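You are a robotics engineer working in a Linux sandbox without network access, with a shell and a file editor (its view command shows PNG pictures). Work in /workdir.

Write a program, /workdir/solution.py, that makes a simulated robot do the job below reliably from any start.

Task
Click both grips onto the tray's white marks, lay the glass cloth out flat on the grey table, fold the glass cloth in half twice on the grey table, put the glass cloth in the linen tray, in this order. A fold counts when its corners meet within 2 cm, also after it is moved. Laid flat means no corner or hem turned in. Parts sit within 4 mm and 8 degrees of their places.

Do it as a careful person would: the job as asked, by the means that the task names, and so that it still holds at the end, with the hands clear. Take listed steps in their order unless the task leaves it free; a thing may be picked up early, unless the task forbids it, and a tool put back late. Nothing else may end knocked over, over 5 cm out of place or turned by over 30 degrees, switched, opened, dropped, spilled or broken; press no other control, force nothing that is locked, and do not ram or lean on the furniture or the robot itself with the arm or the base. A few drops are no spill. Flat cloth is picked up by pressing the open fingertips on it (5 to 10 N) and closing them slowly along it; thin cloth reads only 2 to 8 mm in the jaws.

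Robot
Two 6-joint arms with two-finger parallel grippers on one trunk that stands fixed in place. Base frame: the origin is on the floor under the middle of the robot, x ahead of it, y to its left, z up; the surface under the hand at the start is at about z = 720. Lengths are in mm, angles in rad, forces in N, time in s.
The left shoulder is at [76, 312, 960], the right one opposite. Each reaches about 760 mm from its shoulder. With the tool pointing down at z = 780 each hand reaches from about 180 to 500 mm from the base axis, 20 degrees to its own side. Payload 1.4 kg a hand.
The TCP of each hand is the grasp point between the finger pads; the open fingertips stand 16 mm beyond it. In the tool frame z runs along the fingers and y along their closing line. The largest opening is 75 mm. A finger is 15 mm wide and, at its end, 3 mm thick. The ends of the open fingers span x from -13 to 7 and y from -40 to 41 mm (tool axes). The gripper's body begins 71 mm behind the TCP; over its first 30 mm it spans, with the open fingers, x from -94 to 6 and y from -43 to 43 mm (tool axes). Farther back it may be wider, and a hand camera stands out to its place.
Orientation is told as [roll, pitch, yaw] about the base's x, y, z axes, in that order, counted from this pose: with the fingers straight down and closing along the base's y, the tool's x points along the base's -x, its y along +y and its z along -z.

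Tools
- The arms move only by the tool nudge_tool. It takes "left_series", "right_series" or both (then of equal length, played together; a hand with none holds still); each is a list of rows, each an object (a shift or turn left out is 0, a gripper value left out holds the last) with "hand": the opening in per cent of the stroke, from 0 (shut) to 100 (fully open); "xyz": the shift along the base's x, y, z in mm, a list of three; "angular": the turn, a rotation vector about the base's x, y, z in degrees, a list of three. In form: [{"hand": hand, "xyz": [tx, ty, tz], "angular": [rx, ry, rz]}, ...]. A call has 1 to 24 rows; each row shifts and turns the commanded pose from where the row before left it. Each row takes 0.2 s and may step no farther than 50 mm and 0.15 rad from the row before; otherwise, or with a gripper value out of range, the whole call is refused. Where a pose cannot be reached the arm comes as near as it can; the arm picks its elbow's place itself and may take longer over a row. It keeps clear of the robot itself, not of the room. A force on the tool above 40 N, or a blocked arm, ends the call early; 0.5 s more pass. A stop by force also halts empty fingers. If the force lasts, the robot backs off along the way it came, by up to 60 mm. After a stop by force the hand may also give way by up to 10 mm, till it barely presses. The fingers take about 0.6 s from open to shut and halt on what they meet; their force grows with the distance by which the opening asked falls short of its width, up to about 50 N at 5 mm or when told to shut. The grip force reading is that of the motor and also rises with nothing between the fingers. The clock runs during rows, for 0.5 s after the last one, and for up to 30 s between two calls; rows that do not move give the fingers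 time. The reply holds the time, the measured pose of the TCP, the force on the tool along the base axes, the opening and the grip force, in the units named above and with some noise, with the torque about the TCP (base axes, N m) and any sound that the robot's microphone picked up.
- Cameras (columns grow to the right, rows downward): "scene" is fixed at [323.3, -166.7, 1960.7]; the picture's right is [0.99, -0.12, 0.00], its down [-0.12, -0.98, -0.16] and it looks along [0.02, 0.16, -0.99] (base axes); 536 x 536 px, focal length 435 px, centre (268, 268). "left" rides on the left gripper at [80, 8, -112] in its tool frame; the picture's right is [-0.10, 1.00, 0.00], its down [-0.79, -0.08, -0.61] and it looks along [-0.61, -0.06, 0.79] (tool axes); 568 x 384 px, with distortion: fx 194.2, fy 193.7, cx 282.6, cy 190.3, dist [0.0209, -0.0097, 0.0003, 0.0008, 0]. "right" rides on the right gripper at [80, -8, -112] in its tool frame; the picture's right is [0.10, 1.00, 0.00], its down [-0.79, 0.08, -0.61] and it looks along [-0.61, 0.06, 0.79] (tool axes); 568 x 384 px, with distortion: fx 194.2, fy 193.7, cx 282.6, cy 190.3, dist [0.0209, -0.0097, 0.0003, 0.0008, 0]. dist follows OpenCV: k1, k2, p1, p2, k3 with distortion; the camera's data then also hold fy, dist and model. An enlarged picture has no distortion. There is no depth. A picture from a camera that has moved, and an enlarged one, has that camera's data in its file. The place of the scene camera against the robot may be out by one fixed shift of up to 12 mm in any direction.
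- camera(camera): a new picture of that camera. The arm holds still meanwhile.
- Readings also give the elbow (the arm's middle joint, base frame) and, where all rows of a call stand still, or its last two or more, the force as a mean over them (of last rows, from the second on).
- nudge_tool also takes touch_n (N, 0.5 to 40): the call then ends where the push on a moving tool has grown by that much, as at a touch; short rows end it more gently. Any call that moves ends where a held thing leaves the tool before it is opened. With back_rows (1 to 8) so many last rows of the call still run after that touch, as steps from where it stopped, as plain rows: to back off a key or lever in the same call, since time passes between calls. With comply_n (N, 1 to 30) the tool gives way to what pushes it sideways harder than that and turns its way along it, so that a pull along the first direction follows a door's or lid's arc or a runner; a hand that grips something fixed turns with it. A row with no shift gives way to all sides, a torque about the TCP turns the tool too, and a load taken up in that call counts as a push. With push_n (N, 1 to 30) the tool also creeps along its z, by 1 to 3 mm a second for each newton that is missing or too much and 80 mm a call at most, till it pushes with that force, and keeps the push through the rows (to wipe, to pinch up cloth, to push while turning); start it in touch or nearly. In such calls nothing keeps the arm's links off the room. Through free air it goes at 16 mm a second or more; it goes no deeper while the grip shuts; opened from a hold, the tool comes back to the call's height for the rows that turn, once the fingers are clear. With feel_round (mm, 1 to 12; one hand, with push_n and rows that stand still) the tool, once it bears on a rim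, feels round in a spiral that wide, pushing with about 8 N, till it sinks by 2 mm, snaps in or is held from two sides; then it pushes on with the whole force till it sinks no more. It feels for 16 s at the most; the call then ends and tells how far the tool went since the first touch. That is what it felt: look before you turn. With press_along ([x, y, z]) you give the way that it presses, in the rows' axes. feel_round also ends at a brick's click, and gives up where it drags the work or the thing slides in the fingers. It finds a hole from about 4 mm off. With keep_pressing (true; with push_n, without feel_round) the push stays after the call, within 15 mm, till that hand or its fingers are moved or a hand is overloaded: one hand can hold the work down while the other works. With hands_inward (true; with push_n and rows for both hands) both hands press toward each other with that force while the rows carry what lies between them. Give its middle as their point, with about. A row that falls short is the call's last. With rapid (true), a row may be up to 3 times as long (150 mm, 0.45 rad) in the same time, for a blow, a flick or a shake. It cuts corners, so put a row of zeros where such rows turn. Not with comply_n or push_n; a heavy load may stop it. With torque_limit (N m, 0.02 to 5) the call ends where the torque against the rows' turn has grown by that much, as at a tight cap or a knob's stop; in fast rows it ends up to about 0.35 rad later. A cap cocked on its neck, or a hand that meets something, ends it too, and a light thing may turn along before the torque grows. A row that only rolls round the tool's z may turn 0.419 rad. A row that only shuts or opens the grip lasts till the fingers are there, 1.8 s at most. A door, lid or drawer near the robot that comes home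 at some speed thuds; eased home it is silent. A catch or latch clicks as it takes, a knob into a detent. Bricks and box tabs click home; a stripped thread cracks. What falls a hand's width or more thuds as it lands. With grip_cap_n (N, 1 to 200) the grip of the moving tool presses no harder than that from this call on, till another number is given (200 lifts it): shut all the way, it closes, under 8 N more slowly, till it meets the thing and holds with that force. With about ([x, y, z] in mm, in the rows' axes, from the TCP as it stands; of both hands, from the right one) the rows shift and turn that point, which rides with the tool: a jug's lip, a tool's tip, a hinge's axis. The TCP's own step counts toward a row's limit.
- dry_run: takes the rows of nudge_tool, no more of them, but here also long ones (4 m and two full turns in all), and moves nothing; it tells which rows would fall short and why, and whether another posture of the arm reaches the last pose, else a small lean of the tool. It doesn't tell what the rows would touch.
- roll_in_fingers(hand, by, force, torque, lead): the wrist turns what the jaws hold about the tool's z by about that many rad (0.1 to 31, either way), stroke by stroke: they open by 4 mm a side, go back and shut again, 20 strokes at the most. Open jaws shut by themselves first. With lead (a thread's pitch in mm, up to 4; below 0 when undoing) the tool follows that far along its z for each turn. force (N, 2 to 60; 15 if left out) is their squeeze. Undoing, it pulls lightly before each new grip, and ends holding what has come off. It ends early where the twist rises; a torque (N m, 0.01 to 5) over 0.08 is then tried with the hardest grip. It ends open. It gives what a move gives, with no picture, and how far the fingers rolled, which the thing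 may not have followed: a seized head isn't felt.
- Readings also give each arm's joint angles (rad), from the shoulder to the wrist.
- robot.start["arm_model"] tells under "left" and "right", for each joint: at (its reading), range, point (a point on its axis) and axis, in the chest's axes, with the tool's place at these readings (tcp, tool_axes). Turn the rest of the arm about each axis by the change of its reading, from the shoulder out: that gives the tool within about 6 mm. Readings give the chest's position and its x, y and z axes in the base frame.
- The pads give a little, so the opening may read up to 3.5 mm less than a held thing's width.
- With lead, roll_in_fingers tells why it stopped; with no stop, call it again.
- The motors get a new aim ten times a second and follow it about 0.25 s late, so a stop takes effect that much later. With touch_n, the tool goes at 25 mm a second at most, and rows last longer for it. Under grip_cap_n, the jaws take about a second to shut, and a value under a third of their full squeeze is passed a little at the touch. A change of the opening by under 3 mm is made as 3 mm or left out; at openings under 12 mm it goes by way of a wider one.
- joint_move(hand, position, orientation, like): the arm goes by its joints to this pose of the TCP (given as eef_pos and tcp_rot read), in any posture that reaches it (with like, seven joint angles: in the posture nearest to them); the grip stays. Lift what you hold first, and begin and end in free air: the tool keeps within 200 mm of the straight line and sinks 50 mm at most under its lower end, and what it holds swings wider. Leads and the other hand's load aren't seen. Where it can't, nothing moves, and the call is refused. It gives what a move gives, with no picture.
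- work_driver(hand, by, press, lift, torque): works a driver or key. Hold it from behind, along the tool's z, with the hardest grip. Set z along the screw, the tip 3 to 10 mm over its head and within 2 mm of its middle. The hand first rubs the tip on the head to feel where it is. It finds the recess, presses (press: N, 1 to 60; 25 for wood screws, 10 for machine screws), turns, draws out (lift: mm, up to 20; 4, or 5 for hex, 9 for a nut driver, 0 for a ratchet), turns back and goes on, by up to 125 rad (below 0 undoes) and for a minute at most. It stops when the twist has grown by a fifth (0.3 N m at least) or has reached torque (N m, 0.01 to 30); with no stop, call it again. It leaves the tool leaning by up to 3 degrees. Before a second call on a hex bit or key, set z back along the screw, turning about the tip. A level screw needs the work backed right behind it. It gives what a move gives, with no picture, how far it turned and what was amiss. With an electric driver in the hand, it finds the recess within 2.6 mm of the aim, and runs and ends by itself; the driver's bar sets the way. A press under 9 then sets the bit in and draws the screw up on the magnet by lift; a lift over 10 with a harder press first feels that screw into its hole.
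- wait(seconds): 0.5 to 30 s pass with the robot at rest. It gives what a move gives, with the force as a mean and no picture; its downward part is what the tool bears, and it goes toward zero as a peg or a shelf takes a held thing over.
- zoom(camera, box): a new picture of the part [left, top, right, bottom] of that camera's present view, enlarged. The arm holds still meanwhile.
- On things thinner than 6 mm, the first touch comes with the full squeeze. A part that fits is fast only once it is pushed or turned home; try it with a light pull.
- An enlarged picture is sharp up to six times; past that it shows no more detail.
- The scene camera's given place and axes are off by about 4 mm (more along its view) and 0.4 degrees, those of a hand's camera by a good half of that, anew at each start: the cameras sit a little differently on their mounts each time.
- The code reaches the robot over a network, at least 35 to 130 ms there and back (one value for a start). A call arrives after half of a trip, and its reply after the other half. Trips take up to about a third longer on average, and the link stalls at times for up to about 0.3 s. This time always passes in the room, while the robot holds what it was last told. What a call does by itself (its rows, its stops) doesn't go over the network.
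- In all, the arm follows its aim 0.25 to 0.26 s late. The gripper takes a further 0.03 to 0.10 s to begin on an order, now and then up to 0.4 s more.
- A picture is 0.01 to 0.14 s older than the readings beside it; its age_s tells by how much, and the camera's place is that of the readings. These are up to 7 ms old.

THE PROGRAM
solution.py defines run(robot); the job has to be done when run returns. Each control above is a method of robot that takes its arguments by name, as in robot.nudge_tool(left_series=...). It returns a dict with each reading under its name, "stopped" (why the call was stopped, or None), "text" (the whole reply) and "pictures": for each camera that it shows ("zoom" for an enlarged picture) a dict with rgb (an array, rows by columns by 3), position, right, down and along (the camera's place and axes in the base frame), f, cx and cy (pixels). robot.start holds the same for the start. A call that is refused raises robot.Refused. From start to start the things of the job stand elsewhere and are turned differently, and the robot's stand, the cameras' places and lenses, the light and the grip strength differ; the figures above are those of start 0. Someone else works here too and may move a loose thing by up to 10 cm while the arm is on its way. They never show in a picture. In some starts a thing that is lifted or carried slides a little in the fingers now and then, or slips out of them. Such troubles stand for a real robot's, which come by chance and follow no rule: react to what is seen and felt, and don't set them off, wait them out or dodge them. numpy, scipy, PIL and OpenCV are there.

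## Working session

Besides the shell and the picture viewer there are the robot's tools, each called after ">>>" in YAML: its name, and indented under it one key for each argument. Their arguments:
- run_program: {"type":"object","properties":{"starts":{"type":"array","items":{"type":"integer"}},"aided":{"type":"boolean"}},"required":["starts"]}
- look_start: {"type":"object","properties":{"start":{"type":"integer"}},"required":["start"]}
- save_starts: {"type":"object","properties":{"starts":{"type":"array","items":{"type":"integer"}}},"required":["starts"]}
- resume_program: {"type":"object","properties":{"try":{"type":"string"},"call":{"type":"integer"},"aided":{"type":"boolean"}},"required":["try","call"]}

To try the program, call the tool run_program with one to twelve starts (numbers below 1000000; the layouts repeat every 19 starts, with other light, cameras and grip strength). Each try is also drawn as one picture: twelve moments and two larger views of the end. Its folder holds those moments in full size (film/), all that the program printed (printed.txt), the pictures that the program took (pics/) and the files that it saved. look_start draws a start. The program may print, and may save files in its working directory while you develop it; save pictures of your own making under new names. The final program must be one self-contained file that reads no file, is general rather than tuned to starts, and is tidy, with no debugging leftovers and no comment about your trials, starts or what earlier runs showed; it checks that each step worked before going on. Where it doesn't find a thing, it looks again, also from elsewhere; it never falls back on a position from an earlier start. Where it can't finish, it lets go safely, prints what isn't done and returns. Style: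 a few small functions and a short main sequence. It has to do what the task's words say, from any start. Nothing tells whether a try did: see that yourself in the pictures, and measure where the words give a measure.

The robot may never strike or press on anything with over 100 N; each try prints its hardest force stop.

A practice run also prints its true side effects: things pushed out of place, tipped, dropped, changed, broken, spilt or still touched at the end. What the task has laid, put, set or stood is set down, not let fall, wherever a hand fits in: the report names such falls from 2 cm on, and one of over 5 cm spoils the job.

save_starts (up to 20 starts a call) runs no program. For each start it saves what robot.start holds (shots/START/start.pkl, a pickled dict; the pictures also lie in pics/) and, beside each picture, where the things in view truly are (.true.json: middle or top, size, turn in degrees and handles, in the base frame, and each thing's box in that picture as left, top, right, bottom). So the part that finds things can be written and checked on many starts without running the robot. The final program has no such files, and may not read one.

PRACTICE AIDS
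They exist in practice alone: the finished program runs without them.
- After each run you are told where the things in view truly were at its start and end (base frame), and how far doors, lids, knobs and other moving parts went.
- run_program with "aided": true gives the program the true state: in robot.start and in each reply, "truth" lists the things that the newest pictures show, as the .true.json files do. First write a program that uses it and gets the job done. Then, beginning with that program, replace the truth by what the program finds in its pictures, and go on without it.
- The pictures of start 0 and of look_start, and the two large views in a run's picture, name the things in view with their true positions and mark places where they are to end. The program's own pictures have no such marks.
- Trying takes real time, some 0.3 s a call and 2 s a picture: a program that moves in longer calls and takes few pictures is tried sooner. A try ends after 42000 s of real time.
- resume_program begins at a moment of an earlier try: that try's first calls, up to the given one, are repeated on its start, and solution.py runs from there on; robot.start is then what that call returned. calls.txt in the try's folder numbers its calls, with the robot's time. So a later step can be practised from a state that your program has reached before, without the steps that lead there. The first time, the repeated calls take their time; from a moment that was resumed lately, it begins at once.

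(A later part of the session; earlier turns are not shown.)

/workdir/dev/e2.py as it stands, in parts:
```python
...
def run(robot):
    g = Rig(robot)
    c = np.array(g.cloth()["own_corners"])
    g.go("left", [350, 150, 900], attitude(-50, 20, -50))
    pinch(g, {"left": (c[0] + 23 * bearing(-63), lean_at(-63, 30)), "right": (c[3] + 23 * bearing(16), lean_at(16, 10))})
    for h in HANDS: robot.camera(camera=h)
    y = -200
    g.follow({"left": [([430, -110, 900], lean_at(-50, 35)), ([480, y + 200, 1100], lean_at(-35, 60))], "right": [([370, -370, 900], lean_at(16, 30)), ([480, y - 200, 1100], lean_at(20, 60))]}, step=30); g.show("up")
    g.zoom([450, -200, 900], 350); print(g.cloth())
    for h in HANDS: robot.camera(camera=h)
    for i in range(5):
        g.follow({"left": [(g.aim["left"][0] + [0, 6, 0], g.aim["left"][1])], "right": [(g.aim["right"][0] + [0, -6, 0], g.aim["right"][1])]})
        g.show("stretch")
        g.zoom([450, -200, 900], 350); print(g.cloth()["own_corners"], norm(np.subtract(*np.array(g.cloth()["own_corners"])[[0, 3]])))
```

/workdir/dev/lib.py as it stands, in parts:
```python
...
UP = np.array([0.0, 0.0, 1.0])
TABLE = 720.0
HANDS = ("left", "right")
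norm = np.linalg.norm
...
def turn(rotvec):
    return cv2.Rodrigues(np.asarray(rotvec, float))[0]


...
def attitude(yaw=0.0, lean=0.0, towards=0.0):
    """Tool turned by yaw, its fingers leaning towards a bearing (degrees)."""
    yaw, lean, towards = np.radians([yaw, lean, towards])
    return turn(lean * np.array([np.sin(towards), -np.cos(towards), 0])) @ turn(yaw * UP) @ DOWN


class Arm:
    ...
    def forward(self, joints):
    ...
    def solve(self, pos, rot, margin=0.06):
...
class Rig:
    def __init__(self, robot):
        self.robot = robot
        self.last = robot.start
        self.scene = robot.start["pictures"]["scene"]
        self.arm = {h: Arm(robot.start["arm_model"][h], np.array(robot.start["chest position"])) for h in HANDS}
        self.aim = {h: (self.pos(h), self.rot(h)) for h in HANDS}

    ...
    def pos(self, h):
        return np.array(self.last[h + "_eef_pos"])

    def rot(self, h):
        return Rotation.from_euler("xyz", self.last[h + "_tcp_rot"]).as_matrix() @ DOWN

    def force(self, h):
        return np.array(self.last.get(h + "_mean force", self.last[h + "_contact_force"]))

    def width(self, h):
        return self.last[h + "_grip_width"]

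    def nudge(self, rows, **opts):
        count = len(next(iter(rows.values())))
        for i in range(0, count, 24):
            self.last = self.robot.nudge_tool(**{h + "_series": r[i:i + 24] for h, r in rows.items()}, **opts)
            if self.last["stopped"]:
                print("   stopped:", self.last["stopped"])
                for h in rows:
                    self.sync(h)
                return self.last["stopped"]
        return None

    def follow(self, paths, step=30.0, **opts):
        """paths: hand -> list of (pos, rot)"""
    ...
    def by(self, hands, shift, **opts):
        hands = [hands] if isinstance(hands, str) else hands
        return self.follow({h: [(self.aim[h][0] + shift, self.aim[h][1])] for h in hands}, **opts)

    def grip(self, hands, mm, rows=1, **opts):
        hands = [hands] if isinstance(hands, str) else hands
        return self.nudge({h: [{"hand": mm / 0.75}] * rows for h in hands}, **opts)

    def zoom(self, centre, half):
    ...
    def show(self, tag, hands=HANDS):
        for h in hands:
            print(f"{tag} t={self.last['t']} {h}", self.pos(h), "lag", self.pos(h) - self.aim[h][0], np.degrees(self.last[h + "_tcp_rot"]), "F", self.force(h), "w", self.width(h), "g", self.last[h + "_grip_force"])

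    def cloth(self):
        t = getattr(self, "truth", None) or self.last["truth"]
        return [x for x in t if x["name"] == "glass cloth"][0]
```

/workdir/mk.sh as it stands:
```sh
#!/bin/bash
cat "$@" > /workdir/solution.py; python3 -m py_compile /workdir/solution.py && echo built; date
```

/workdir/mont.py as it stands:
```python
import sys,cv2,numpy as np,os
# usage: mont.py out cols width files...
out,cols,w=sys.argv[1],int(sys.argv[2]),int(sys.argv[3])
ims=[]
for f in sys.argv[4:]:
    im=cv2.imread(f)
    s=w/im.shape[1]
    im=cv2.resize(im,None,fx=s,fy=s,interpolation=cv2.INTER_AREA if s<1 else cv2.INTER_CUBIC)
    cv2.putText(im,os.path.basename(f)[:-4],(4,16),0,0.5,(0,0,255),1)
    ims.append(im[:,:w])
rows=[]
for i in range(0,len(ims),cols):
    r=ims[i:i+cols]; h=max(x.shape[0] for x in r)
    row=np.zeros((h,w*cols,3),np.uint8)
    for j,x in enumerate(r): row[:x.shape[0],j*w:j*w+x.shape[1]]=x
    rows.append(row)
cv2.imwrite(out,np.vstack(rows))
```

View /workdir/m.png

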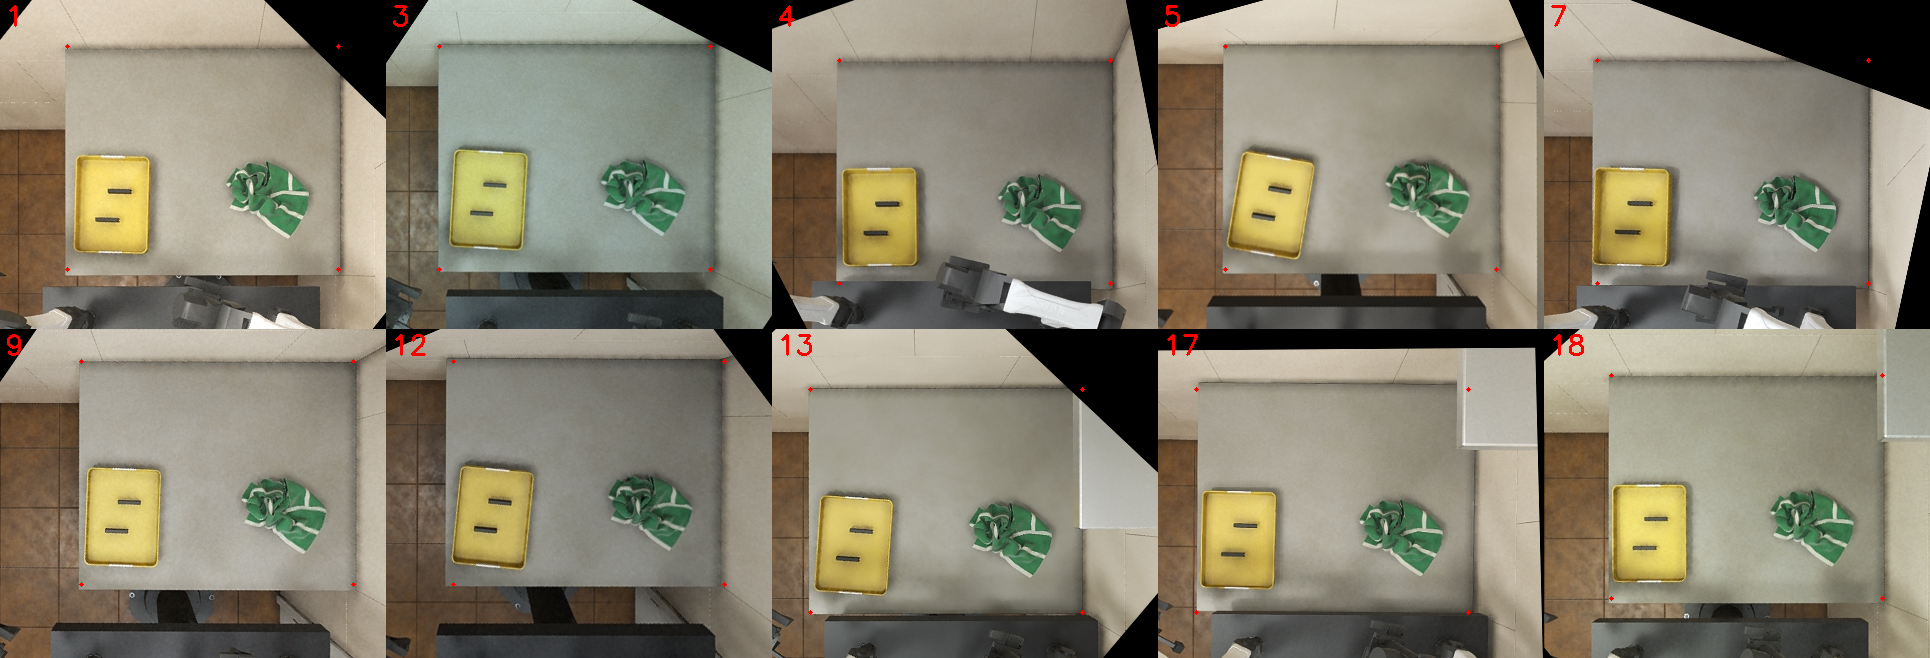

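```bash
cd /workdir; cat > dev/vis.py <<'EOF'

from scipy.spatial import cKDTree, ConvexHull


def heading(degrees):
    return np.array([np.cos(np.radians(degrees)), np.sin(np.radians(degrees)), 0.0])


def bearing(vector):
    return np.degrees(np.arctan2(vector[1], vector[0]))


class View:
    """A picture, freed of distortion and colour cast, with its camera."""

    def __init__(self, pic):
        self.centre = np.array(pic["position"], float)
        self.axes = np.array([pic["right"], pic["down"], pic["along"]], float).T
        self.focal = np.array([pic["f"], pic.get("fy", pic["f"])])
        self.middle = np.array([pic["cx"], pic["cy"]]) - 0.5
        rgb = pic["rgb"]
        if "dist" in pic:
            lens = np.array([[self.focal[0], 0, self.middle[0]], [0, self.focal[1], self.middle[1]], [0, 0, 1]])
            rgb = cv2.undistort(rgb, lens, np.array(pic["dist"], float))
        image = cv2.GaussianBlur(rgb.astype(np.float32), (0, 0), 0.7)
        some = image.reshape(-1, 3)[::5]
        grey = some[(np.ptp(some, axis=1) < 0.22 * some.max(1)) & (some.max(1) > 70)]
        cast = np.median(grey / grey.mean(1, keepdims=True), axis=0) if len(grey) > 200 else np.ones(3)
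        self.image = (image / cast).astype(np.float32)

    def pixels(self, points):
        local = (np.asarray(points, float) - self.centre) @ self.axes
        return local[..., :2] / np.maximum(local[..., 2:], 1.0) * self.focal + self.middle

    def points(self, pixels, z):
        flat = (np.asarray(pixels, float) - self.middle) / self.focal
        rays = np.concatenate([flat, np.ones_like(flat[..., :1])], -1) @ self.axes.T
        return self.centre + rays * (z - self.centre[2]) / np.minimum(rays[..., 2:], -1e-3)

    def chart(self, low, high, z):
        """The picture as seen from straight above, indexed by x and y in mm from low."""
        x, y = np.mgrid[low[0]:high[0], low[1]:high[1]]
        at = self.pixels(np.dstack([x, y, np.full(x.shape, z)])).astype(np.float32)
        return cv2.remap(self.image, at[..., 0], at[..., 1], cv2.INTER_LINEAR)


def greenness(image):
    return (image[..., 1] - image[..., 0]) / (image[..., 1] + image[..., 0] + 20) - 0.09


def yellowness(image):
    red, green, blue = np.moveaxis(image, -1, 0)
    return np.minimum((green - blue) / (green + blue + 20) - 0.16, 0.12 - np.abs(red - 1.1 * green) / (red + green + 20))


def borders(score):
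    """Where a score changes sign: (column, row) places and unit normals that point uphill."""
    inside = (score > 0).astype(np.uint8)
    rows, cols = np.nonzero(inside > cv2.erode(inside, cv2.getStructuringElement(cv2.MORPH_CROSS, (3, 3))))
    soft = cv2.GaussianBlur(np.tanh(score * 12), (0, 0), 1.5)
    normals = np.c_[np.gradient(soft, axis=1)[rows, cols], np.gradient(soft, axis=0)[rows, cols]]
    normals /= norm(normals, axis=1, keepdims=True) + 1e-9
    return np.c_[cols, rows] - 0.5 * normals, normals


def align(places, normals, draw, spread, gates=(45, 30, 22, 16, 12, 9, 6, 4, 3, 2.5, 2, 2)):
    """Fit the parameters of draw(parameters) -> (places, normals) to seen borders; spread is their prior."""
    spread = np.asarray(spread, float)
    guess = np.zeros(len(spread))
    for gate in gates:
        model, facing = draw(guess)
        weight = 2.0 * gate + 4
        far, near = cKDTree(np.c_[model, weight * facing]).query(np.c_[places, weight * normals])
        facing = facing[near]
        miss = ((places - model[near]) * facing).sum(1)
        trust = (far < 1.5 * gate + 4) / (1 + (2.5 * miss / gate) ** 2) ** 2
        slopes = np.array([((draw(guess + 0.01 * step)[0] - model)[near] * facing).sum(1) * 100 for step in np.diag(spread)]).T
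        weighted = slopes.T * trust / (2.0 + gate) ** 2
        guess = guess + spread * np.linalg.solve(weighted @ slopes + np.eye(len(spread)), weighted @ miss - guess / spread)
    return guess, int(((np.abs(miss) < 1.5) & (far < 7)).sum()), weighted @ slopes


def drawn(view, points, inward):
    places = view.pixels(points)
    along = view.pixels(points + np.cross(UP, inward)) - places
    normals = np.c_[-along[:, 1], along[:, 0]]
    return places, normals / (norm(normals, axis=1, keepdims=True) + 1e-9)


def rim_outline(length=330.0, width=250.0, radius=20.0):
    """Points round a rounded rectangle, with inward normals."""
    points, inward = [], []
    for quarter, (sx, sy) in enumerate(((1, 1), (-1, 1), (-1, -1), (1, -1))):
        hub = np.array([sx * (length / 2 - radius), sy * (width / 2 - radius), 0])
        for angle in np.arange(0, 90, 6) + 90 * quarter:
            points.append(hub + radius * heading(angle))
            inward.append(-heading(angle))
        for run in np.arange(0, (width if quarter % 2 else length) - 2 * radius, 2.0):
            points.append(hub + radius * heading(90 * quarter + 90) + run * heading(90 * quarter + 180))
            inward.append(-heading(90 * quarter + 90))
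    return np.array(points), np.array(inward)


RIM = rim_outline()


def tray_outline(view, centre, yaw):
    """The tray's silhouette: the rim where the wall is seen from within, else the wall's foot."""
    spin = turn(np.radians(yaw) * UP)
    points, inward = RIM[0] @ spin.T + [centre[0], centre[1], 0], RIM[1] @ spin.T
    points[:, 2] = np.where(((view.centre - points) * inward).sum(1) > 0, TABLE + 39, TABLE + 2)
    return points, inward


def biggest(mask):
    count, labels, stats, _ = cv2.connectedComponentsWithStats(mask.astype(np.uint8))
    return labels == 1 + np.argmax(stats[1:, 4]) if count > 1 else np.zeros(mask.shape, bool)
EOF
cat > dev/t1.py <<'EOF'
import pickle
exec(open('dev/lib.py').read()+open('dev/vis.py').read())
ims=[]
for i in (1,3,4,5,7,9,12,13,17,18):
    D=pickle.load(open(f'runs/007_start{i}/pics.pkl','rb'))
    tr=[x for x in D['start']['truth'] if x['name']=='linen tray'][0]
    v=View(D['tray'])
    sc=yellowness(v.image)
    pl,no=borders(sc)
    c=np.array(tr['centre'][:2]); yaw=tr['yaw']+90
    def draw(p):
        pts,inw=tray_outline(v,c+p[:2],yaw+p[2]); pts[:,2]+=p[3]
        return drawn(v,pts,inw)
    t=time.time()
    p,n,_=align(pl,no,draw,[30,30,10,10])
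    print(i,p,n,len(pl),round(time.time()-t,2))
    im=np.clip(v.image[:,:,::-1],0,255).astype(np.uint8).copy()
    for q in pl: im[int(round(q[1])),int(round(q[0]))]=(0,0,255)
    m,nn=draw(p)
    for q,k in list(zip(m,nn))[::6]: cv2.line(im,tuple(np.round(q).astype(int)),tuple(np.round(q+8*k).astype(int)),(255,0,0))
    ims.append(im)
cv2.imwrite('m.png',np.hstack([ims[1],ims[3],ims[6]]))
EOF
python3 dev/t1.py
```

```text
1 [ -8.8   5.5  -0.5 -10.9] 875 5973 0.07
3 [ 3.  -4.7 -0.3  5. ] 971 1541 0.03
4 [-5.1  6.8 -0.4 -6.4] 996 6798 0.07
5 [ 0.2 -0.3 -0.7  9. ] 1098 1828 0.03
7 [-4.  13.3 -0.7 -4.6] 960 7212 0.06
9 [-6.7  1.7 -0.   5.9] 972 1574 0.03
12 [ 4.4 19.2 -0.6  5.4] 1160 1998 0.03
13 [  2.4   4.5   0.1 -13.4] 829 1471 0.03
17 [16.4 -7.  -0.5 -2.8] 1034 2177 0.03
18 [-6.6  4.4  0.1 -3.7] 784 1489 0.03
```

View /workdir/m.png

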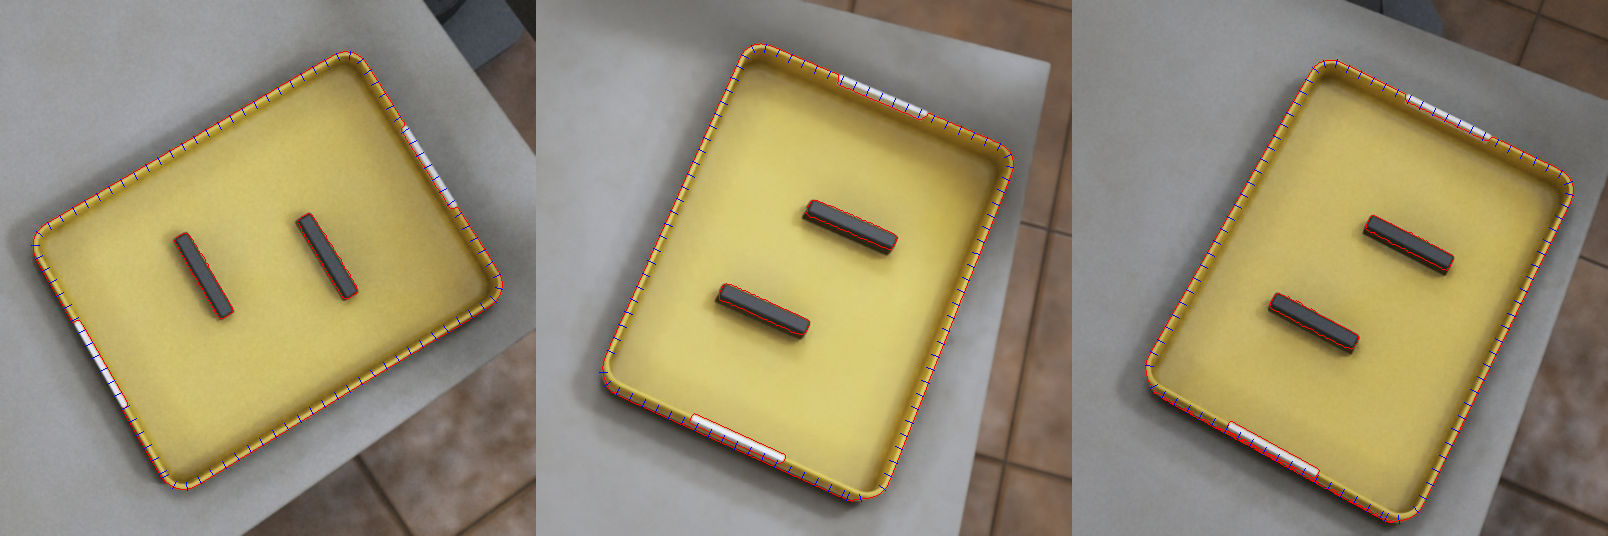

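```bash
cd /workdir; cat > dev/t2.py <<'EOF'
import pickle,re
exec(open('dev/lib.py').read()+open('dev/vis.py').read())
np.set_printoptions(precision=2)
X=[];Y=[]
for i in (0,9,17):
    D=pickle.load(open(f'runs/006_start{i}/calib.pkl','rb'))
    L=open(f'runs/006_start{i}/printed.txt').read().strip().split('\n')
    k=0
    for h,s in (("left",1),("right",-1)):
        arm=Arm(D['start']['arm_model'][h],np.array([0,0,960.]))
        for (x,y,yaw,lean) in ((300, 0, -50, 0), (300, 0, -50, 30), (450, 30, -40, 15), (450, 30, -40, 45), (600, 0, -30, 45)):
            F=np.array(re.search(r'F \[(.*?)\]',L[k]).group(1).split(),float); q=np.array(eval(L[k+1]))[arm.real]; k+=2
            qc=arm.solve(np.array([x,y,712.]),attitude(s*yaw,lean,s*yaw))
            tcp,R,P,A=arm.forward(q)
            tau=np.cross(A,tcp-16*UP-P)@F/1000
            X.append(q-qc);Y.append(tau)
X=np.array(X);Y=np.array(Y)
for j in range(6):
    k=(X[:,j]@Y[:,j])/(X[:,j]@X[:,j]); print(j,k,np.std(Y[:,j]-k*X[:,j]),np.abs(Y[:,j]).max())
print(np.c_[X[:10,1:4]*1000,Y[:10,1:4]])
EOF
python3 dev/t2.py
```

```text
0 -15.889802104297388 0.2870701670398529 0.7627546014609705
1 72.33353748444692 1.2780622668460881 11.540003457115407
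2 22.12663958176043 1.2683274660817692 3.8016573534428018
3 11.52057989490504 1.168052431206679 2.504439732956208
4 -4.649130869337482 0.10680624291767182 0.37579099165578406
5 3.457545532029573 0.035356899926878314 0.11391839174244835
[[-50.64 -14.69  67.96  -2.68   0.37   1.79]
 [-98.33  -3.8  100.06  -7.11  -0.07   0.99]
 [-49.81 -18.89  67.9   -1.97   1.48   2.29]
 [-94.06  -8.77 126.53 -10.34  -3.19  -1.43]
 [-43.32 -18.18  22.36  -2.8    0.4    0.98]
 [-60.66  -2.86  58.04  -3.21   0.02   1.73]
 [-92.58   3.62  87.92  -7.08   0.11   1.06]
 [-54.35  -3.93  51.74  -4.46  -2.86  -0.79]
 [-55.78   0.58  10.23  -4.31   0.18   0.19]
 [-43.02  -1.94 -10.19  -3.09  -1.63  -0.58]]
```

```bash
cd /workdir; cat > dev/act.py <<'EOF'

import copy
STIFFNESS = np.array([80.0, 80.0, 80.0, 10.0, 10.0, 10.0])
TIP = 16.5


def lean_at(b, lean):
    return attitude(b, lean, b)


def moved(view, pivot, change):
    view = copy.copy(view)
    spin = turn(change[3:])
    view.centre, view.axes = pivot + change[:3] + spin @ (view.centre - pivot), spin @ view.axes
    return view


class Rig2(Rig):
    def __init__(self, robot):
        super().__init__(robot)
        self.error = {h: np.zeros(6) for h in HANDS}
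        self.shift = np.zeros(3)

    def look(self, centre, half):
        view = View(self.zoom(centre, half))
        view.centre += self.shift
        return view

    def park(self, hands=HANDS):
        poses = {"left": ([170, 520, 960], attitude(30)), "right": ([130, -80, 1010], attitude(75, 25, 75))}
        self.follow({h: [(np.r_[self.aim[h][0][:2], max(self.aim[h][0][2], 850)], self.aim[h][1])] for h in hands}, step=45)
        self.follow({h: [poses[h]] for h in hands}, step=48)

    def command(self, h, pos, rot):
        return np.asarray(pos, float) - self.error[h][:3], turn(-self.error[h][3:]) @ rot

    def put(self, poses, **opts):
        return self.follow({h: [self.command(h, *p)] for h, p in poses.items()}, **opts)

    def locate(self, h, model, score, tag=""):
        view = View(self.robot.camera(camera=h)["pictures"][h])
        pivot = self.pos(h)
        places, normals = borders(score(view.image))
        tip = view.pixels(pivot + self.rot(h) @ [0, 0, 16])
        below = places[:, 1] - tip[1]
        keep = (below < -8) | (np.abs(places[:, 0] - tip[0]) > 0.72 * self.width(h) + 20 + 1.05 * below)
        keep &= (places > 3).all(1) & (places < [564, 380]).all(1)
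        start = self.error[h]
        change, count, info = align(places[keep], normals[keep], lambda p: drawn(moved(view, pivot, start + p), *model), [9, 9, 7, 0.05, 0.05, 0.05])
        self.error[h] = start + change
        print("   locate", tag, h, "err", self.error[h][:3], np.degrees(self.error[h][3:]), "fit", count, "of", keep.sum(), "sd", np.sqrt(np.diag(np.linalg.inv(info / 8 + np.eye(6))))[:3] * [9, 9, 7])
        im = np.clip(view.image[:, :, ::-1], 0, 255).astype(np.uint8).copy()
        for q in drawn(moved(view, pivot, self.error[h]), *model)[0][::3]:
            if 0 <= q[0] < 567 and 0 <= q[1] < 383: im[int(q[1] + 0.5), int(q[0] + 0.5)] = (0, 0, 255)
        self.count = getattr(self, "count", 0) + 1
        cv2.imwrite(f"loc{self.count:02d}_{h}.png", im)

    def pressed(self, h, pos, rot, force):
        """The command under which the tool bears on a surface at this pose with that force."""
        arm = self.arm[h]
        joints = arm.solve(pos, rot, 0.0)
        tcp, _, points, axes = arm.forward(joints)
        torque = np.cross(axes, tcp - TIP * UP - points) @ (force * UP) / 1000
        return arm.forward(joints - torque / STIFFNESS)[:2]


def cloth_model(g, centre=(430, -150, 720), half=380, z=722.0):
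    view = g.look(centre, half)
    low = np.array(centre[:2], int) - half
    chart = view.chart(low, low + 2 * half, z)
    places, normals = borders(greenness(chart))
    return np.c_[places[:, ::-1] + low, np.full(len(places), z)], np.c_[normals[:, ::-1], np.zeros(len(places))]


def pinch(g, spec, model, opening=24, force=8, radius=None):
    hands = list(spec)
    at = lambda z: {h: ([p[0], p[1], TABLE + TIP + z], R) for h, (p, R) in spec.items()}
    g.put(at(110), step=48)
    g.grip(hands, opening)
    for z in (45, 14):
        g.put(at(z))
        for h in hands:
            near = norm(model[0][:, :2] - spec[h][0][:2], axis=1) < (radius or 1e9)
            g.locate(h, (model[0][near], model[1][near]), greenness, f"z{z}")
    g.put(at(4), step=6); g.show("over", hands)
    g.follow({h: [g.pressed(h, *g.command(h, *p), force)] for h, p in at(0).items()}, step=6); g.show("press", hands)
    for h in hands:
        print("   tip true", g.pos(h) + g.error[h][:3] - at(0)[h][0])
        g.robot.camera(camera=h)
    g.nudge({h: [{"hand": 0}] for h in hands}); g.show("closed", hands)
    g.put(at(30), step=12); g.show("lift", hands)


def truth_shift(g):
    tr = [x for x in g.robot.start["truth"] if x["name"] == "linen tray"][0]
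    v = g.look(tr["centre"], 230)
    c, yaw = np.array(tr["centre"][:2]), tr["yaw"] + 90
    p = align(*borders(yellowness(v.image)), lambda p: drawn(v, *tray_outline(v, c + p[:2], yaw + p[2])), [30, 30, 10])[0]
    g.shift = -np.r_[p[:2], 0]
    print("shift", g.shift)


def corners(g):
    t = g.cloth()
    c = np.array(t["own_corners"])
    print("   cloth", c.tolist(), t["lies_open"], t["top_z"], "sides", np.array([norm(c[i] - c[(i + 1) % 4]) for i in range(4)]), {k: v for k, v in t.items() if k not in ("name", "centre", "corners", "own_corners", "top_z", "lies_open")})
    return c
EOF
cat > dev/e5.py <<'EOF'

def run(robot):
    g = Rig2(robot)
    g.park()
    truth_shift(g)
    model = cloth_model(g)
    c = corners(g)
    pinch(g, {"left": (c[0] + 25 * heading(-65), lean_at(-65, 30)), "right": (c[3] + 27 * heading(16), lean_at(16, 10))}, model, opening=22, radius=90)
    y = -160
    g.follow({"left": [([430, -90, 900], lean_at(-50, 35)), ([520, y + 195, 1100], lean_at(-35, 60))], "right": [([380, -340, 900], lean_at(16, 30)), ([520, y - 195, 1100], lean_at(25, 60))]}, step=35); g.show("up")
    g.look([450, -160, 900], 350); corners(g)
    g.follow({"left": [([680, y + 206, 1060], lean_at(-30, 62))], "right": [([680, y - 206, 1060], lean_at(20, 62))]}, step=30); g.show("far")
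    g.look([550, -160, 900], 350); corners(g)
    g.follow({"left": [([560, y + 206, 930], lean_at(-35, 50)), ([380, y + 206, 780], lean_at(-45, 30)), ([260, y + 206, 748], lean_at(-45, 20))], "right": [([560, y - 206, 930], lean_at(30, 45)), ([380, y - 206, 780], lean_at(40, 20)), ([260, y - 206, 748], lean_at(45, 10))]}, step=25); g.show("laid")
    g.look([430, -160, 720], 350); corners(g)
    g.by(HANDS, [0, 0, -7])
    g.grip(HANDS, 26)
    g.park()
    g.look([430, -160, 720], 350); corners(g)
EOF
./mk.sh dev/lib.py dev/vis.py dev/act.py dev/e5.py
```

```text
built
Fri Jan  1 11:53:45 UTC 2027
```

>>> run_program:
  starts: [0]
  aided: true

```text
start 0: the program ran to its end; ended at 36 s after 29 calls; force stops 0; side effects: none; picture: runs/008_start0/film.png
truly, at the start (base frame, mm): linen tray middle [442.0, 261.0, 740.0], turned -90.0 degrees; tray grip middle [393.0, 281.0, 736.0], turned -90.0 degrees; tray grip middle [492.0, 241.0, 736.0], turned -90.0 degrees; glass cloth middle [489.0, -268.0, 738.0], its own corners [[434.0, -154.0, 721.0], [576.0, -178.0, 721.0], [482.0, -300.0, 743.0], [325.0, -360.0, 722.0]], 30% lying open; grey table top [597.0, -61.0, 720.0], turned -90.0 degrees; linen tray top [442.0, 261.0, 725.0], turned 0.0 degrees
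truly, at the end (base frame, mm): linen tray middle [442.0, 261.0, 740.0], turned -90.0 degrees; tray grip middle [393.0, 281.0, 736.0], turned -90.0 degrees; tray grip middle [492.0, 241.0, 736.0], turned -90.0 degrees; glass cloth middle [485.0, -9.0, 727.0], its own corners [[254.0, 67.0, 724.0], [518.0, 66.0, 734.0], [548.0, -69.0, 723.0], [317.0, -25.0, 722.0]], 45% lying open; grey table top [597.0, -61.0, 720.0], turned -90.0 degrees; linen tray top [442.0, 261.0, 725.0], turned 0.0 degrees
   locate z45 right err [-1.1  0.9 -1.1] [0.1 0.6 0.6] fit 137 of 254 sd [3.8 3.1 5.7]
   locate z14 left err [  5.6  14.5 -10.7] [1.4 1.7 1. ] fit 80 of 299 sd [4.2 5.4 4.3]
   locate z14 right err [-0.9  1.9 -1. ] [0.2 0.8 0.6] fit 125 of 195 sd [3.7 2.2 5.4]
over t=13.2 left [ 435.8 -178.9  750.9] lag [-3.2 12.2 -0.3] [  0.7 -31.7 -65.1] F [ 1.6 -1.4 -0.5] w 22.3 g 0.0
over t=13.2 right [ 352.  -354.   743.7] lag [0.2 0.5 2.2] [ -0.2 -10.9  15.6] F [ 3.6  0.8 -1.1] w 21.9 g 0.0
press t=16.2 left [ 432.8 -175.   744.5] lag [ 17.9 -15.9  47.9] [  0.4 -30.4 -64.9] F [ 6.8 -8.2  5.3] w 22.3 g 0.1
press t=16.2 right [ 347.1 -353.1  736.4] lag [ 8.3 -1.6  8.3] [  0.2 -10.1  15.4] F [0.4 0.4 7. ] w 21.6 g 0.0
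   tip true [-6.2 16.1 -2.7]
   tip true [-4.7  1.4 -1.1]
closed t=17.9 left [ 430.6 -175.9  743.9] lag [ 15.7 -16.8  47.3] [ -0.2 -30.4 -65. ] F [ 0.3 -0.6  8. ] w 1.2 g 49.6
closed t=17.9 right [ 347.  -353.1  736.4] lag [ 8.2 -1.6  8.3] [  0.2 -10.   15.3] F [-0.4  0.2  7. ] w 0.0 g 38.3
lift t=20.4 left [ 435.  -178.   777.2] lag [-4.  13.1  0. ] [  0.6 -31.6 -65.2] F [-10.6  10.5   1.4] w 1.2 g 49.6
lift t=20.4 right [ 349.8 -354.4  765.3] lag [-2.   0.1 -2.2] [ -0.1 -10.5  15.4] F [ 1.   0.8 -1.7] w 0.0 g 38.8
up t=23.6 left [ 514.3   44.7 1095.4] lag [-5.7  9.7 -4.6] [ -1.2 -58.8 -33.2] F [ 0.4 -1.9 -2.8] w 0.9 g 49.3
up t=23.6 right [ 518.8 -354.7 1099.7] lag [-1.2  0.3 -0.3] [ -0.4 -60.1  25.4] F [-6.8  4.2 -4.8] w 0.0 g 38.1
   cloth [[513.0, 49.0, 1077.0], [545.0, 154.0, 784.0], [539.0, -88.0, 729.0], [314.0, -62.0, 722.0]] 0.36 1077.0 sides [312.9 248.2 226.6 421.8] {}
far t=25.6 left [ 670.8   55.3 1055. ] lag [-9.2  9.3 -5. ] [ -1.9 -60.9 -27.8] F [-3.4  0.2 -0.8] w 0.9 g 49.7
far t=25.6 right [ 679.3 -367.9 1061.5] lag [-0.7 -1.9  1.5] [ -0.5 -62.   20.8] F [-13.    2.8  -5.8] w 0.0 g 39.0
   cloth [[665.0, 59.0, 1033.0], [607.0, 71.0, 732.0], [576.0, -81.0, 723.0], [383.0, 34.0, 722.0]] 0.38 1033.0 sides [306.8 155.4 224.7 420.6] {}
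laid t=30.9 left [266.3  56.5 755. ] lag [ 6.3 10.5  7. ] [  0.2 -21.2 -43.8] F [ 1.4 -0.6 -1.3] w 0.9 g 49.7
laid t=30.9 right [ 258.7 -366.   747.9] lag [-1.3  0.  -0.1] [  0.1 -10.2  44.8] F [-0.1  1.9 -3.1] w 0.0 g 38.5
   cloth [[268.0, 72.0, 748.0], [517.0, 65.0, 734.0], [548.0, -69.0, 723.0], [317.0, -25.0, 722.0]] 0.45 767.0 sides [249.5 138.  235.2 111.7] {}
   cloth [[254.0, 67.0, 724.0], [518.0, 66.0, 734.0], [548.0, -69.0, 723.0], [317.0, -25.0, 722.0]] 0.45 767.0 sides [264.2 138.7 235.2 111.5] {}
```

```bash
cd /workdir; head -5 runs/008_start0/printed.txt; R=runs/008_start0; ls $R/pics/*.png | tr '\n' ' '; python3 mont.py m.png 3 560 $R/loc01* $R/loc03* $(ls $R/pics/*left.png | tail -1) $R/loc02* $R/loc04* $(ls $R/pics/*right.png | tail -1)
```

```text
shift [-0.9  3.6 -0. ]
   cloth [[434.0, -154.0, 721.0], [576.0, -178.0, 721.0], [482.0, -300.0, 743.0], [325.0, -360.0, 722.0]] 0.3 784.0 sides [144.  155.6 169.4 233.1] {}
   locate z45 left err [ 0.2 10.  -7.3] [1.2 1.2 0.9] fit 64 of 356 sd [4.7 6.  5.3]
   locate z45 right err [-1.1  0.9 -1.1] [0.1 0.6 0.6] fit 137 of 254 sd [3.8 3.1 5.7]
   locate z14 left err [  5.6  14.5 -10.7] [1.4 1.7 1. ] fit 80 of 299 sd [4.2 5.4 4.3]
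runs/008_start0/pics/000_left.png runs/008_start0/pics/000_right.png runs/008_start0/pics/000_scene.png runs/008_start0/pics/003_zoom.png runs/008_start0/pics/004_zoom.png runs/008_start0/pics/009_left.png runs/008_start0/pics/010_right.png runs/008_start0/pics/012_left.png runs/008_start0/pics/013_right.png runs/008_start0/pics/017_left.png runs/008_start0/pics/018_right.png runs/008_start0/pics/023_zoom.png runs/008_start0/pics/026_zoom.png runs/008_start0/pics/029_zoom.png runs/008_start0/pics/035_zoom.png 
```

View /workdir/m.png

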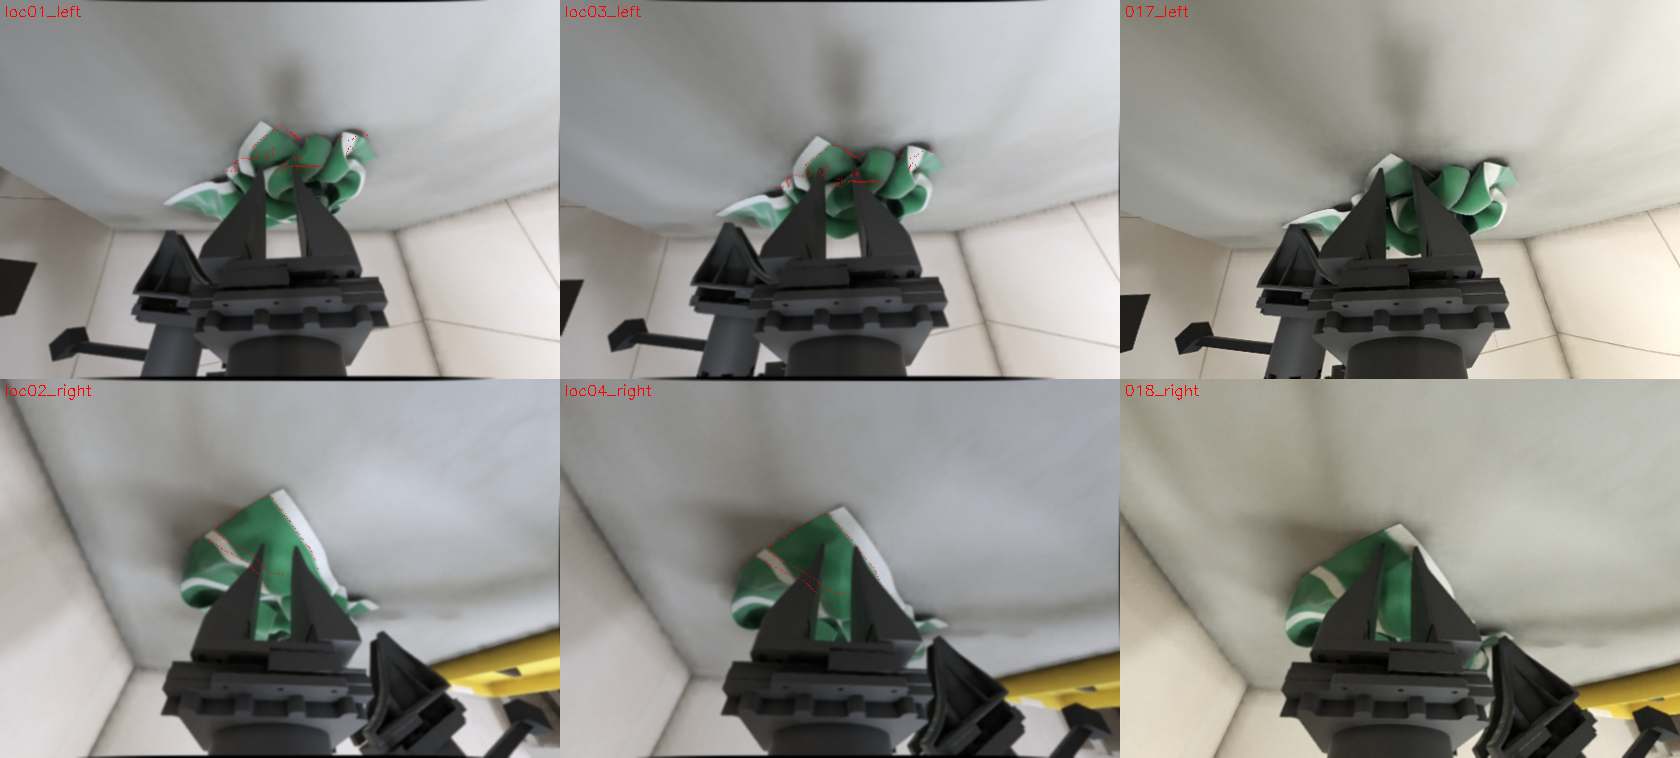

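```bash
cd /workdir; python3 - <<'EOF'
s=open('dev/lib.py').read()
s=s.replace('''            if self.last["stopped"]:''','''            extra = [l for l in self.last["text"].split("\\n") if not l.startswith(("t:", "left_", "right_", "chest", "left joints allow", "right joints allow"))]
            if extra: print("   note:", extra)
            if self.last["stopped"]:''')
open('dev/lib.py','w').write(s)
s=open('dev/act.py').read()
s=s.replace('opening=24, force=8, radius=None','opening=24, force=8, radius=None, steps=4')
s=s.replace('g.put(at(110), step=48)','g.put(at(80), step=48)')
s=s.replace('''g.nudge({h: [{"hand": 0}] for h in hands})''','''g.nudge({h: [{"hand": v / 0.75} for v in np.r_[np.linspace(opening, 12, steps + 1)[1:], 0]] for h in hands})''')
open('dev/act.py','w').write(s)
s=open('dev/e5.py').read()
s=s.replace('''pinch(g, {"left": (c[0] + 25 * heading(-65), lean_at(-65, 30)), "right": (c[3] + 27 * heading(16), lean_at(16, 10))}, model, opening=22, radius=90)''','''pinch(g, {"left": (c[0] + 27 * heading(-65), lean_at(-65, 40)), "right": (c[3] + 18 * heading(-30) + 30 * heading(60), lean_at(-30, 0))}, model, opening=32, radius=90, force=9)
    if min(g.width(h) for h in HANDS) < 0.5: return''')
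s=s.replace("206","203")
open('dev/e5.py','w').write(s)
EOF
./mk.sh dev/lib.py dev/vis.py dev/act.py dev/e5.py
```

```text
built
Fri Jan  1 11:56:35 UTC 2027
```

>>> run_program:
  starts: [0]
  aided: true

```text
start 0: the program ran to its end; ended at 53 s after 29 calls; force stops 0; side effects: none; picture: runs/009_start0/film.png
truly, at the start (base frame, mm): linen tray middle [442.0, 261.0, 740.0], turned -90.0 degrees; tray grip middle [393.0, 281.0, 736.0], turned -90.0 degrees; tray grip middle [492.0, 241.0, 736.0], turned -90.0 degrees; glass cloth middle [489.0, -268.0, 738.0], its own corners [[434.0, -154.0, 721.0], [576.0, -178.0, 721.0], [482.0, -300.0, 743.0], [325.0, -360.0, 722.0]], 30% lying open; grey table top [597.0, -61.0, 720.0], turned -90.0 degrees; linen tray top [442.0, 261.0, 725.0], turned 0.0 degrees
truly, at the end (base frame, mm): linen tray middle [442.0, 261.0, 740.0], turned -90.0 degrees; tray grip middle [393.0, 281.0, 736.0], turned -90.0 degrees; tray grip middle [492.0, 241.0, 736.0], turned -90.0 degrees; glass cloth middle [364.0, -131.0, 725.0], its own corners [[243.0, 55.0, 730.0], [439.0, 111.0, 724.0], [550.0, -344.0, 721.0], [264.0, -390.0, 732.0]], 74% lying open; grey table top [597.0, -61.0, 720.0], turned -90.0 degrees; linen tray top [442.0, 261.0, 725.0], turned 0.0 degrees
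] F [0.3 1.1 1. ] w 32.4 g 0.0
press t=16.6 left [ 453.7 -179.8  743.5] lag [ 32.7 -44.3  65.9] [  0.2 -40.2 -64.6] F [ 0.1 -1.   9.8] w 32.2 g 0.1
press t=16.6 right [ 357.6 -344.6  736. ] lag [ 5.   1.7 10.8] [  0.9  -0.6 -31.8] F [0.  0.6 9.1] w 32.2 g 0.0
   tip true [-1.6 -2.1  4.2]
   tip true [-0.8  0.3 -1. ]
closed t=28.8 left [ 453.1 -180.3  743.3] lag [ 32.1 -44.8  65.7] [  0.3 -40.4 -64.9] F [-0.6  0.6 10.2] w 5.1 g 11.8
closed t=28.8 right [ 357.9 -344.3  736. ] lag [ 5.3  2.  10.8] [  1.   -0.9 -31.9] F [ 1.  -0.3  8.9] w 1.8 g 49.9
lift t=31.8 left [ 453.2 -176.4  761.6] lag [-2.1  1.3 -7.7] [  0.8 -39.3 -64.9] F [ 1.5 -1.4 -0.4] w 2.3 g 50.2
lift t=31.8 right [ 356.3 -343.5  762.5] lag [-2.1  1.4 -4.5] [  0.9  -0.2 -31.7] F [ 0.  -0.6 -0.6] w 1.8 g 49.5
up t=35.6 left [ 516.4   30.6 1092. ] lag [-3.6 -4.4 -8. ] [  0.6 -58.8 -36.2] F [-5.4  2.  -4.6] w 2.3 g 49.7
up t=35.6 right [ 518.2 -352.3 1096.1] lag [-1.8  2.7 -3.9] [ -0.3 -59.9  25.3] F [-6.4  3.  -4.7] w 1.8 g 50.0
   cloth [[504.0, 42.0, 1059.0], [517.0, 77.0, 947.0], [536.0, -332.0, 836.0], [552.0, -363.0, 1068.0]] 0.19 1112.0 sides [118.1 424.2 234.6 407.9] {}
   note: ['left hand out of reach, approached as far as the arm can: row 6 (row 6: the arm is stretched; short by 15.0 mm and 0.0 rad)']
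far t=37.7 left [ 663.    37.2 1055.3] lag [-17.   -5.8  -4.7] [ -0.2 -60.9 -30.9] F [-4.6  1.3 -0.4] w 2.3 g 50.3
far t=37.7 right [ 678.4 -359.  1058.4] lag [-1.6  4.  -1.6] [ -0.2 -62.5  20.8] F [ 8.9 -2.2  3.6] w 1.8 g 50.0
   cloth [[644.0, 43.0, 1020.0], [652.0, 34.0, 893.0], [743.0, -341.0, 800.0], [714.0, -371.0, 1030.0]] 0.15 1073.0 sides [127.6 396.9 233.8 420. ] {}
   note: ["left hand out of reach, approached as far as the arm can: row 23 (row 23: the arm would meet the robot's body; short by 18.0 mm and 0.017 rad)"]
laid t=43.0 left [266.1  36.  757.5] lag [ 6.1 -7.   9.5] [ -0.4 -22.3 -45.4] F [ 1.2 -1.3  0.3] w 2.3 g 50.3
laid t=43.0 right [ 259.8 -359.2  746. ] lag [-0.2  3.8 -2. ] [  0.7 -10.9  44.6] F [ 2.6  1.9 -1.5] w 1.8 g 50.4
   cloth [[249.0, 59.0, 744.0], [428.0, 112.0, 728.0], [549.0, -343.0, 721.0], [279.0, -377.0, 730.0]] 0.7 757.0 sides [187.4 470.9 272.3 437.3] {}
   note: ["left hand out of reach, approached as far as the arm can: row 5 (row 5: the arm would meet the robot's body; short by 39.0 mm and 0.105 rad)"]
   cloth [[243.0, 55.0, 730.0], [439.0, 111.0, 724.0], [550.0, -344.0, 721.0], [264.0, -390.0, 732.0]] 0.74 755.0 sides [203.9 468.4 289.9 445.5] {}
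```

```bash
cd /workdir; head -8 runs/009_start0/printed.txt; R=runs/009_start0; python3 mont.py m.png 3 560 $(ls $R/pics/*left.png | tail -1) $(ls $R/pics/*right.png | tail -1)  $(ls $R/pics/*zoom.png | tail -4)
```

```text
shift [-0.9  3.6 -0. ]
   cloth [[434.0, -154.0, 721.0], [576.0, -178.0, 721.0], [482.0, -300.0, 743.0], [325.0, -360.0, 722.0]] 0.3 784.0 sides [144.  155.6 169.4 233.1] {}
   locate z45 left err [-5.6 -0.1 -1.6] [ 0.1  0.4 -0.5] fit 33 of 461 sd [4.3 6.3 5. ]
   locate z45 right err [-2.7  1.6 -0.4] [-0.4  0.7  1.7] fit 131 of 581 sd [3.8 4.  6.6]
   locate z14 left err [-9.9 -0.7 -2.8] [-0.1  0.8 -0.6] fit 19 of 308 sd [5.6 7.9 4.8]
   locate z14 right err [-2.9  1.9 -0.5] [-0.6  0.9  2.2] fit 139 of 682 sd [3.2 3.6 6.3]
over t=12.9 left [ 455.2 -180.7  748.7] lag [-0.1 -3.   5.4] [  1.2 -40.5 -65.4] F [-3.5  3.7  1.4] w 32.2 g 0.0
over t=12.9 right [ 359.2 -344.3  742.8] lag [0.8 0.6 1.8] [  0.9  -0.8 -31.5] F [0.3 1.1 1. ] w 32.4 g 0.0
```

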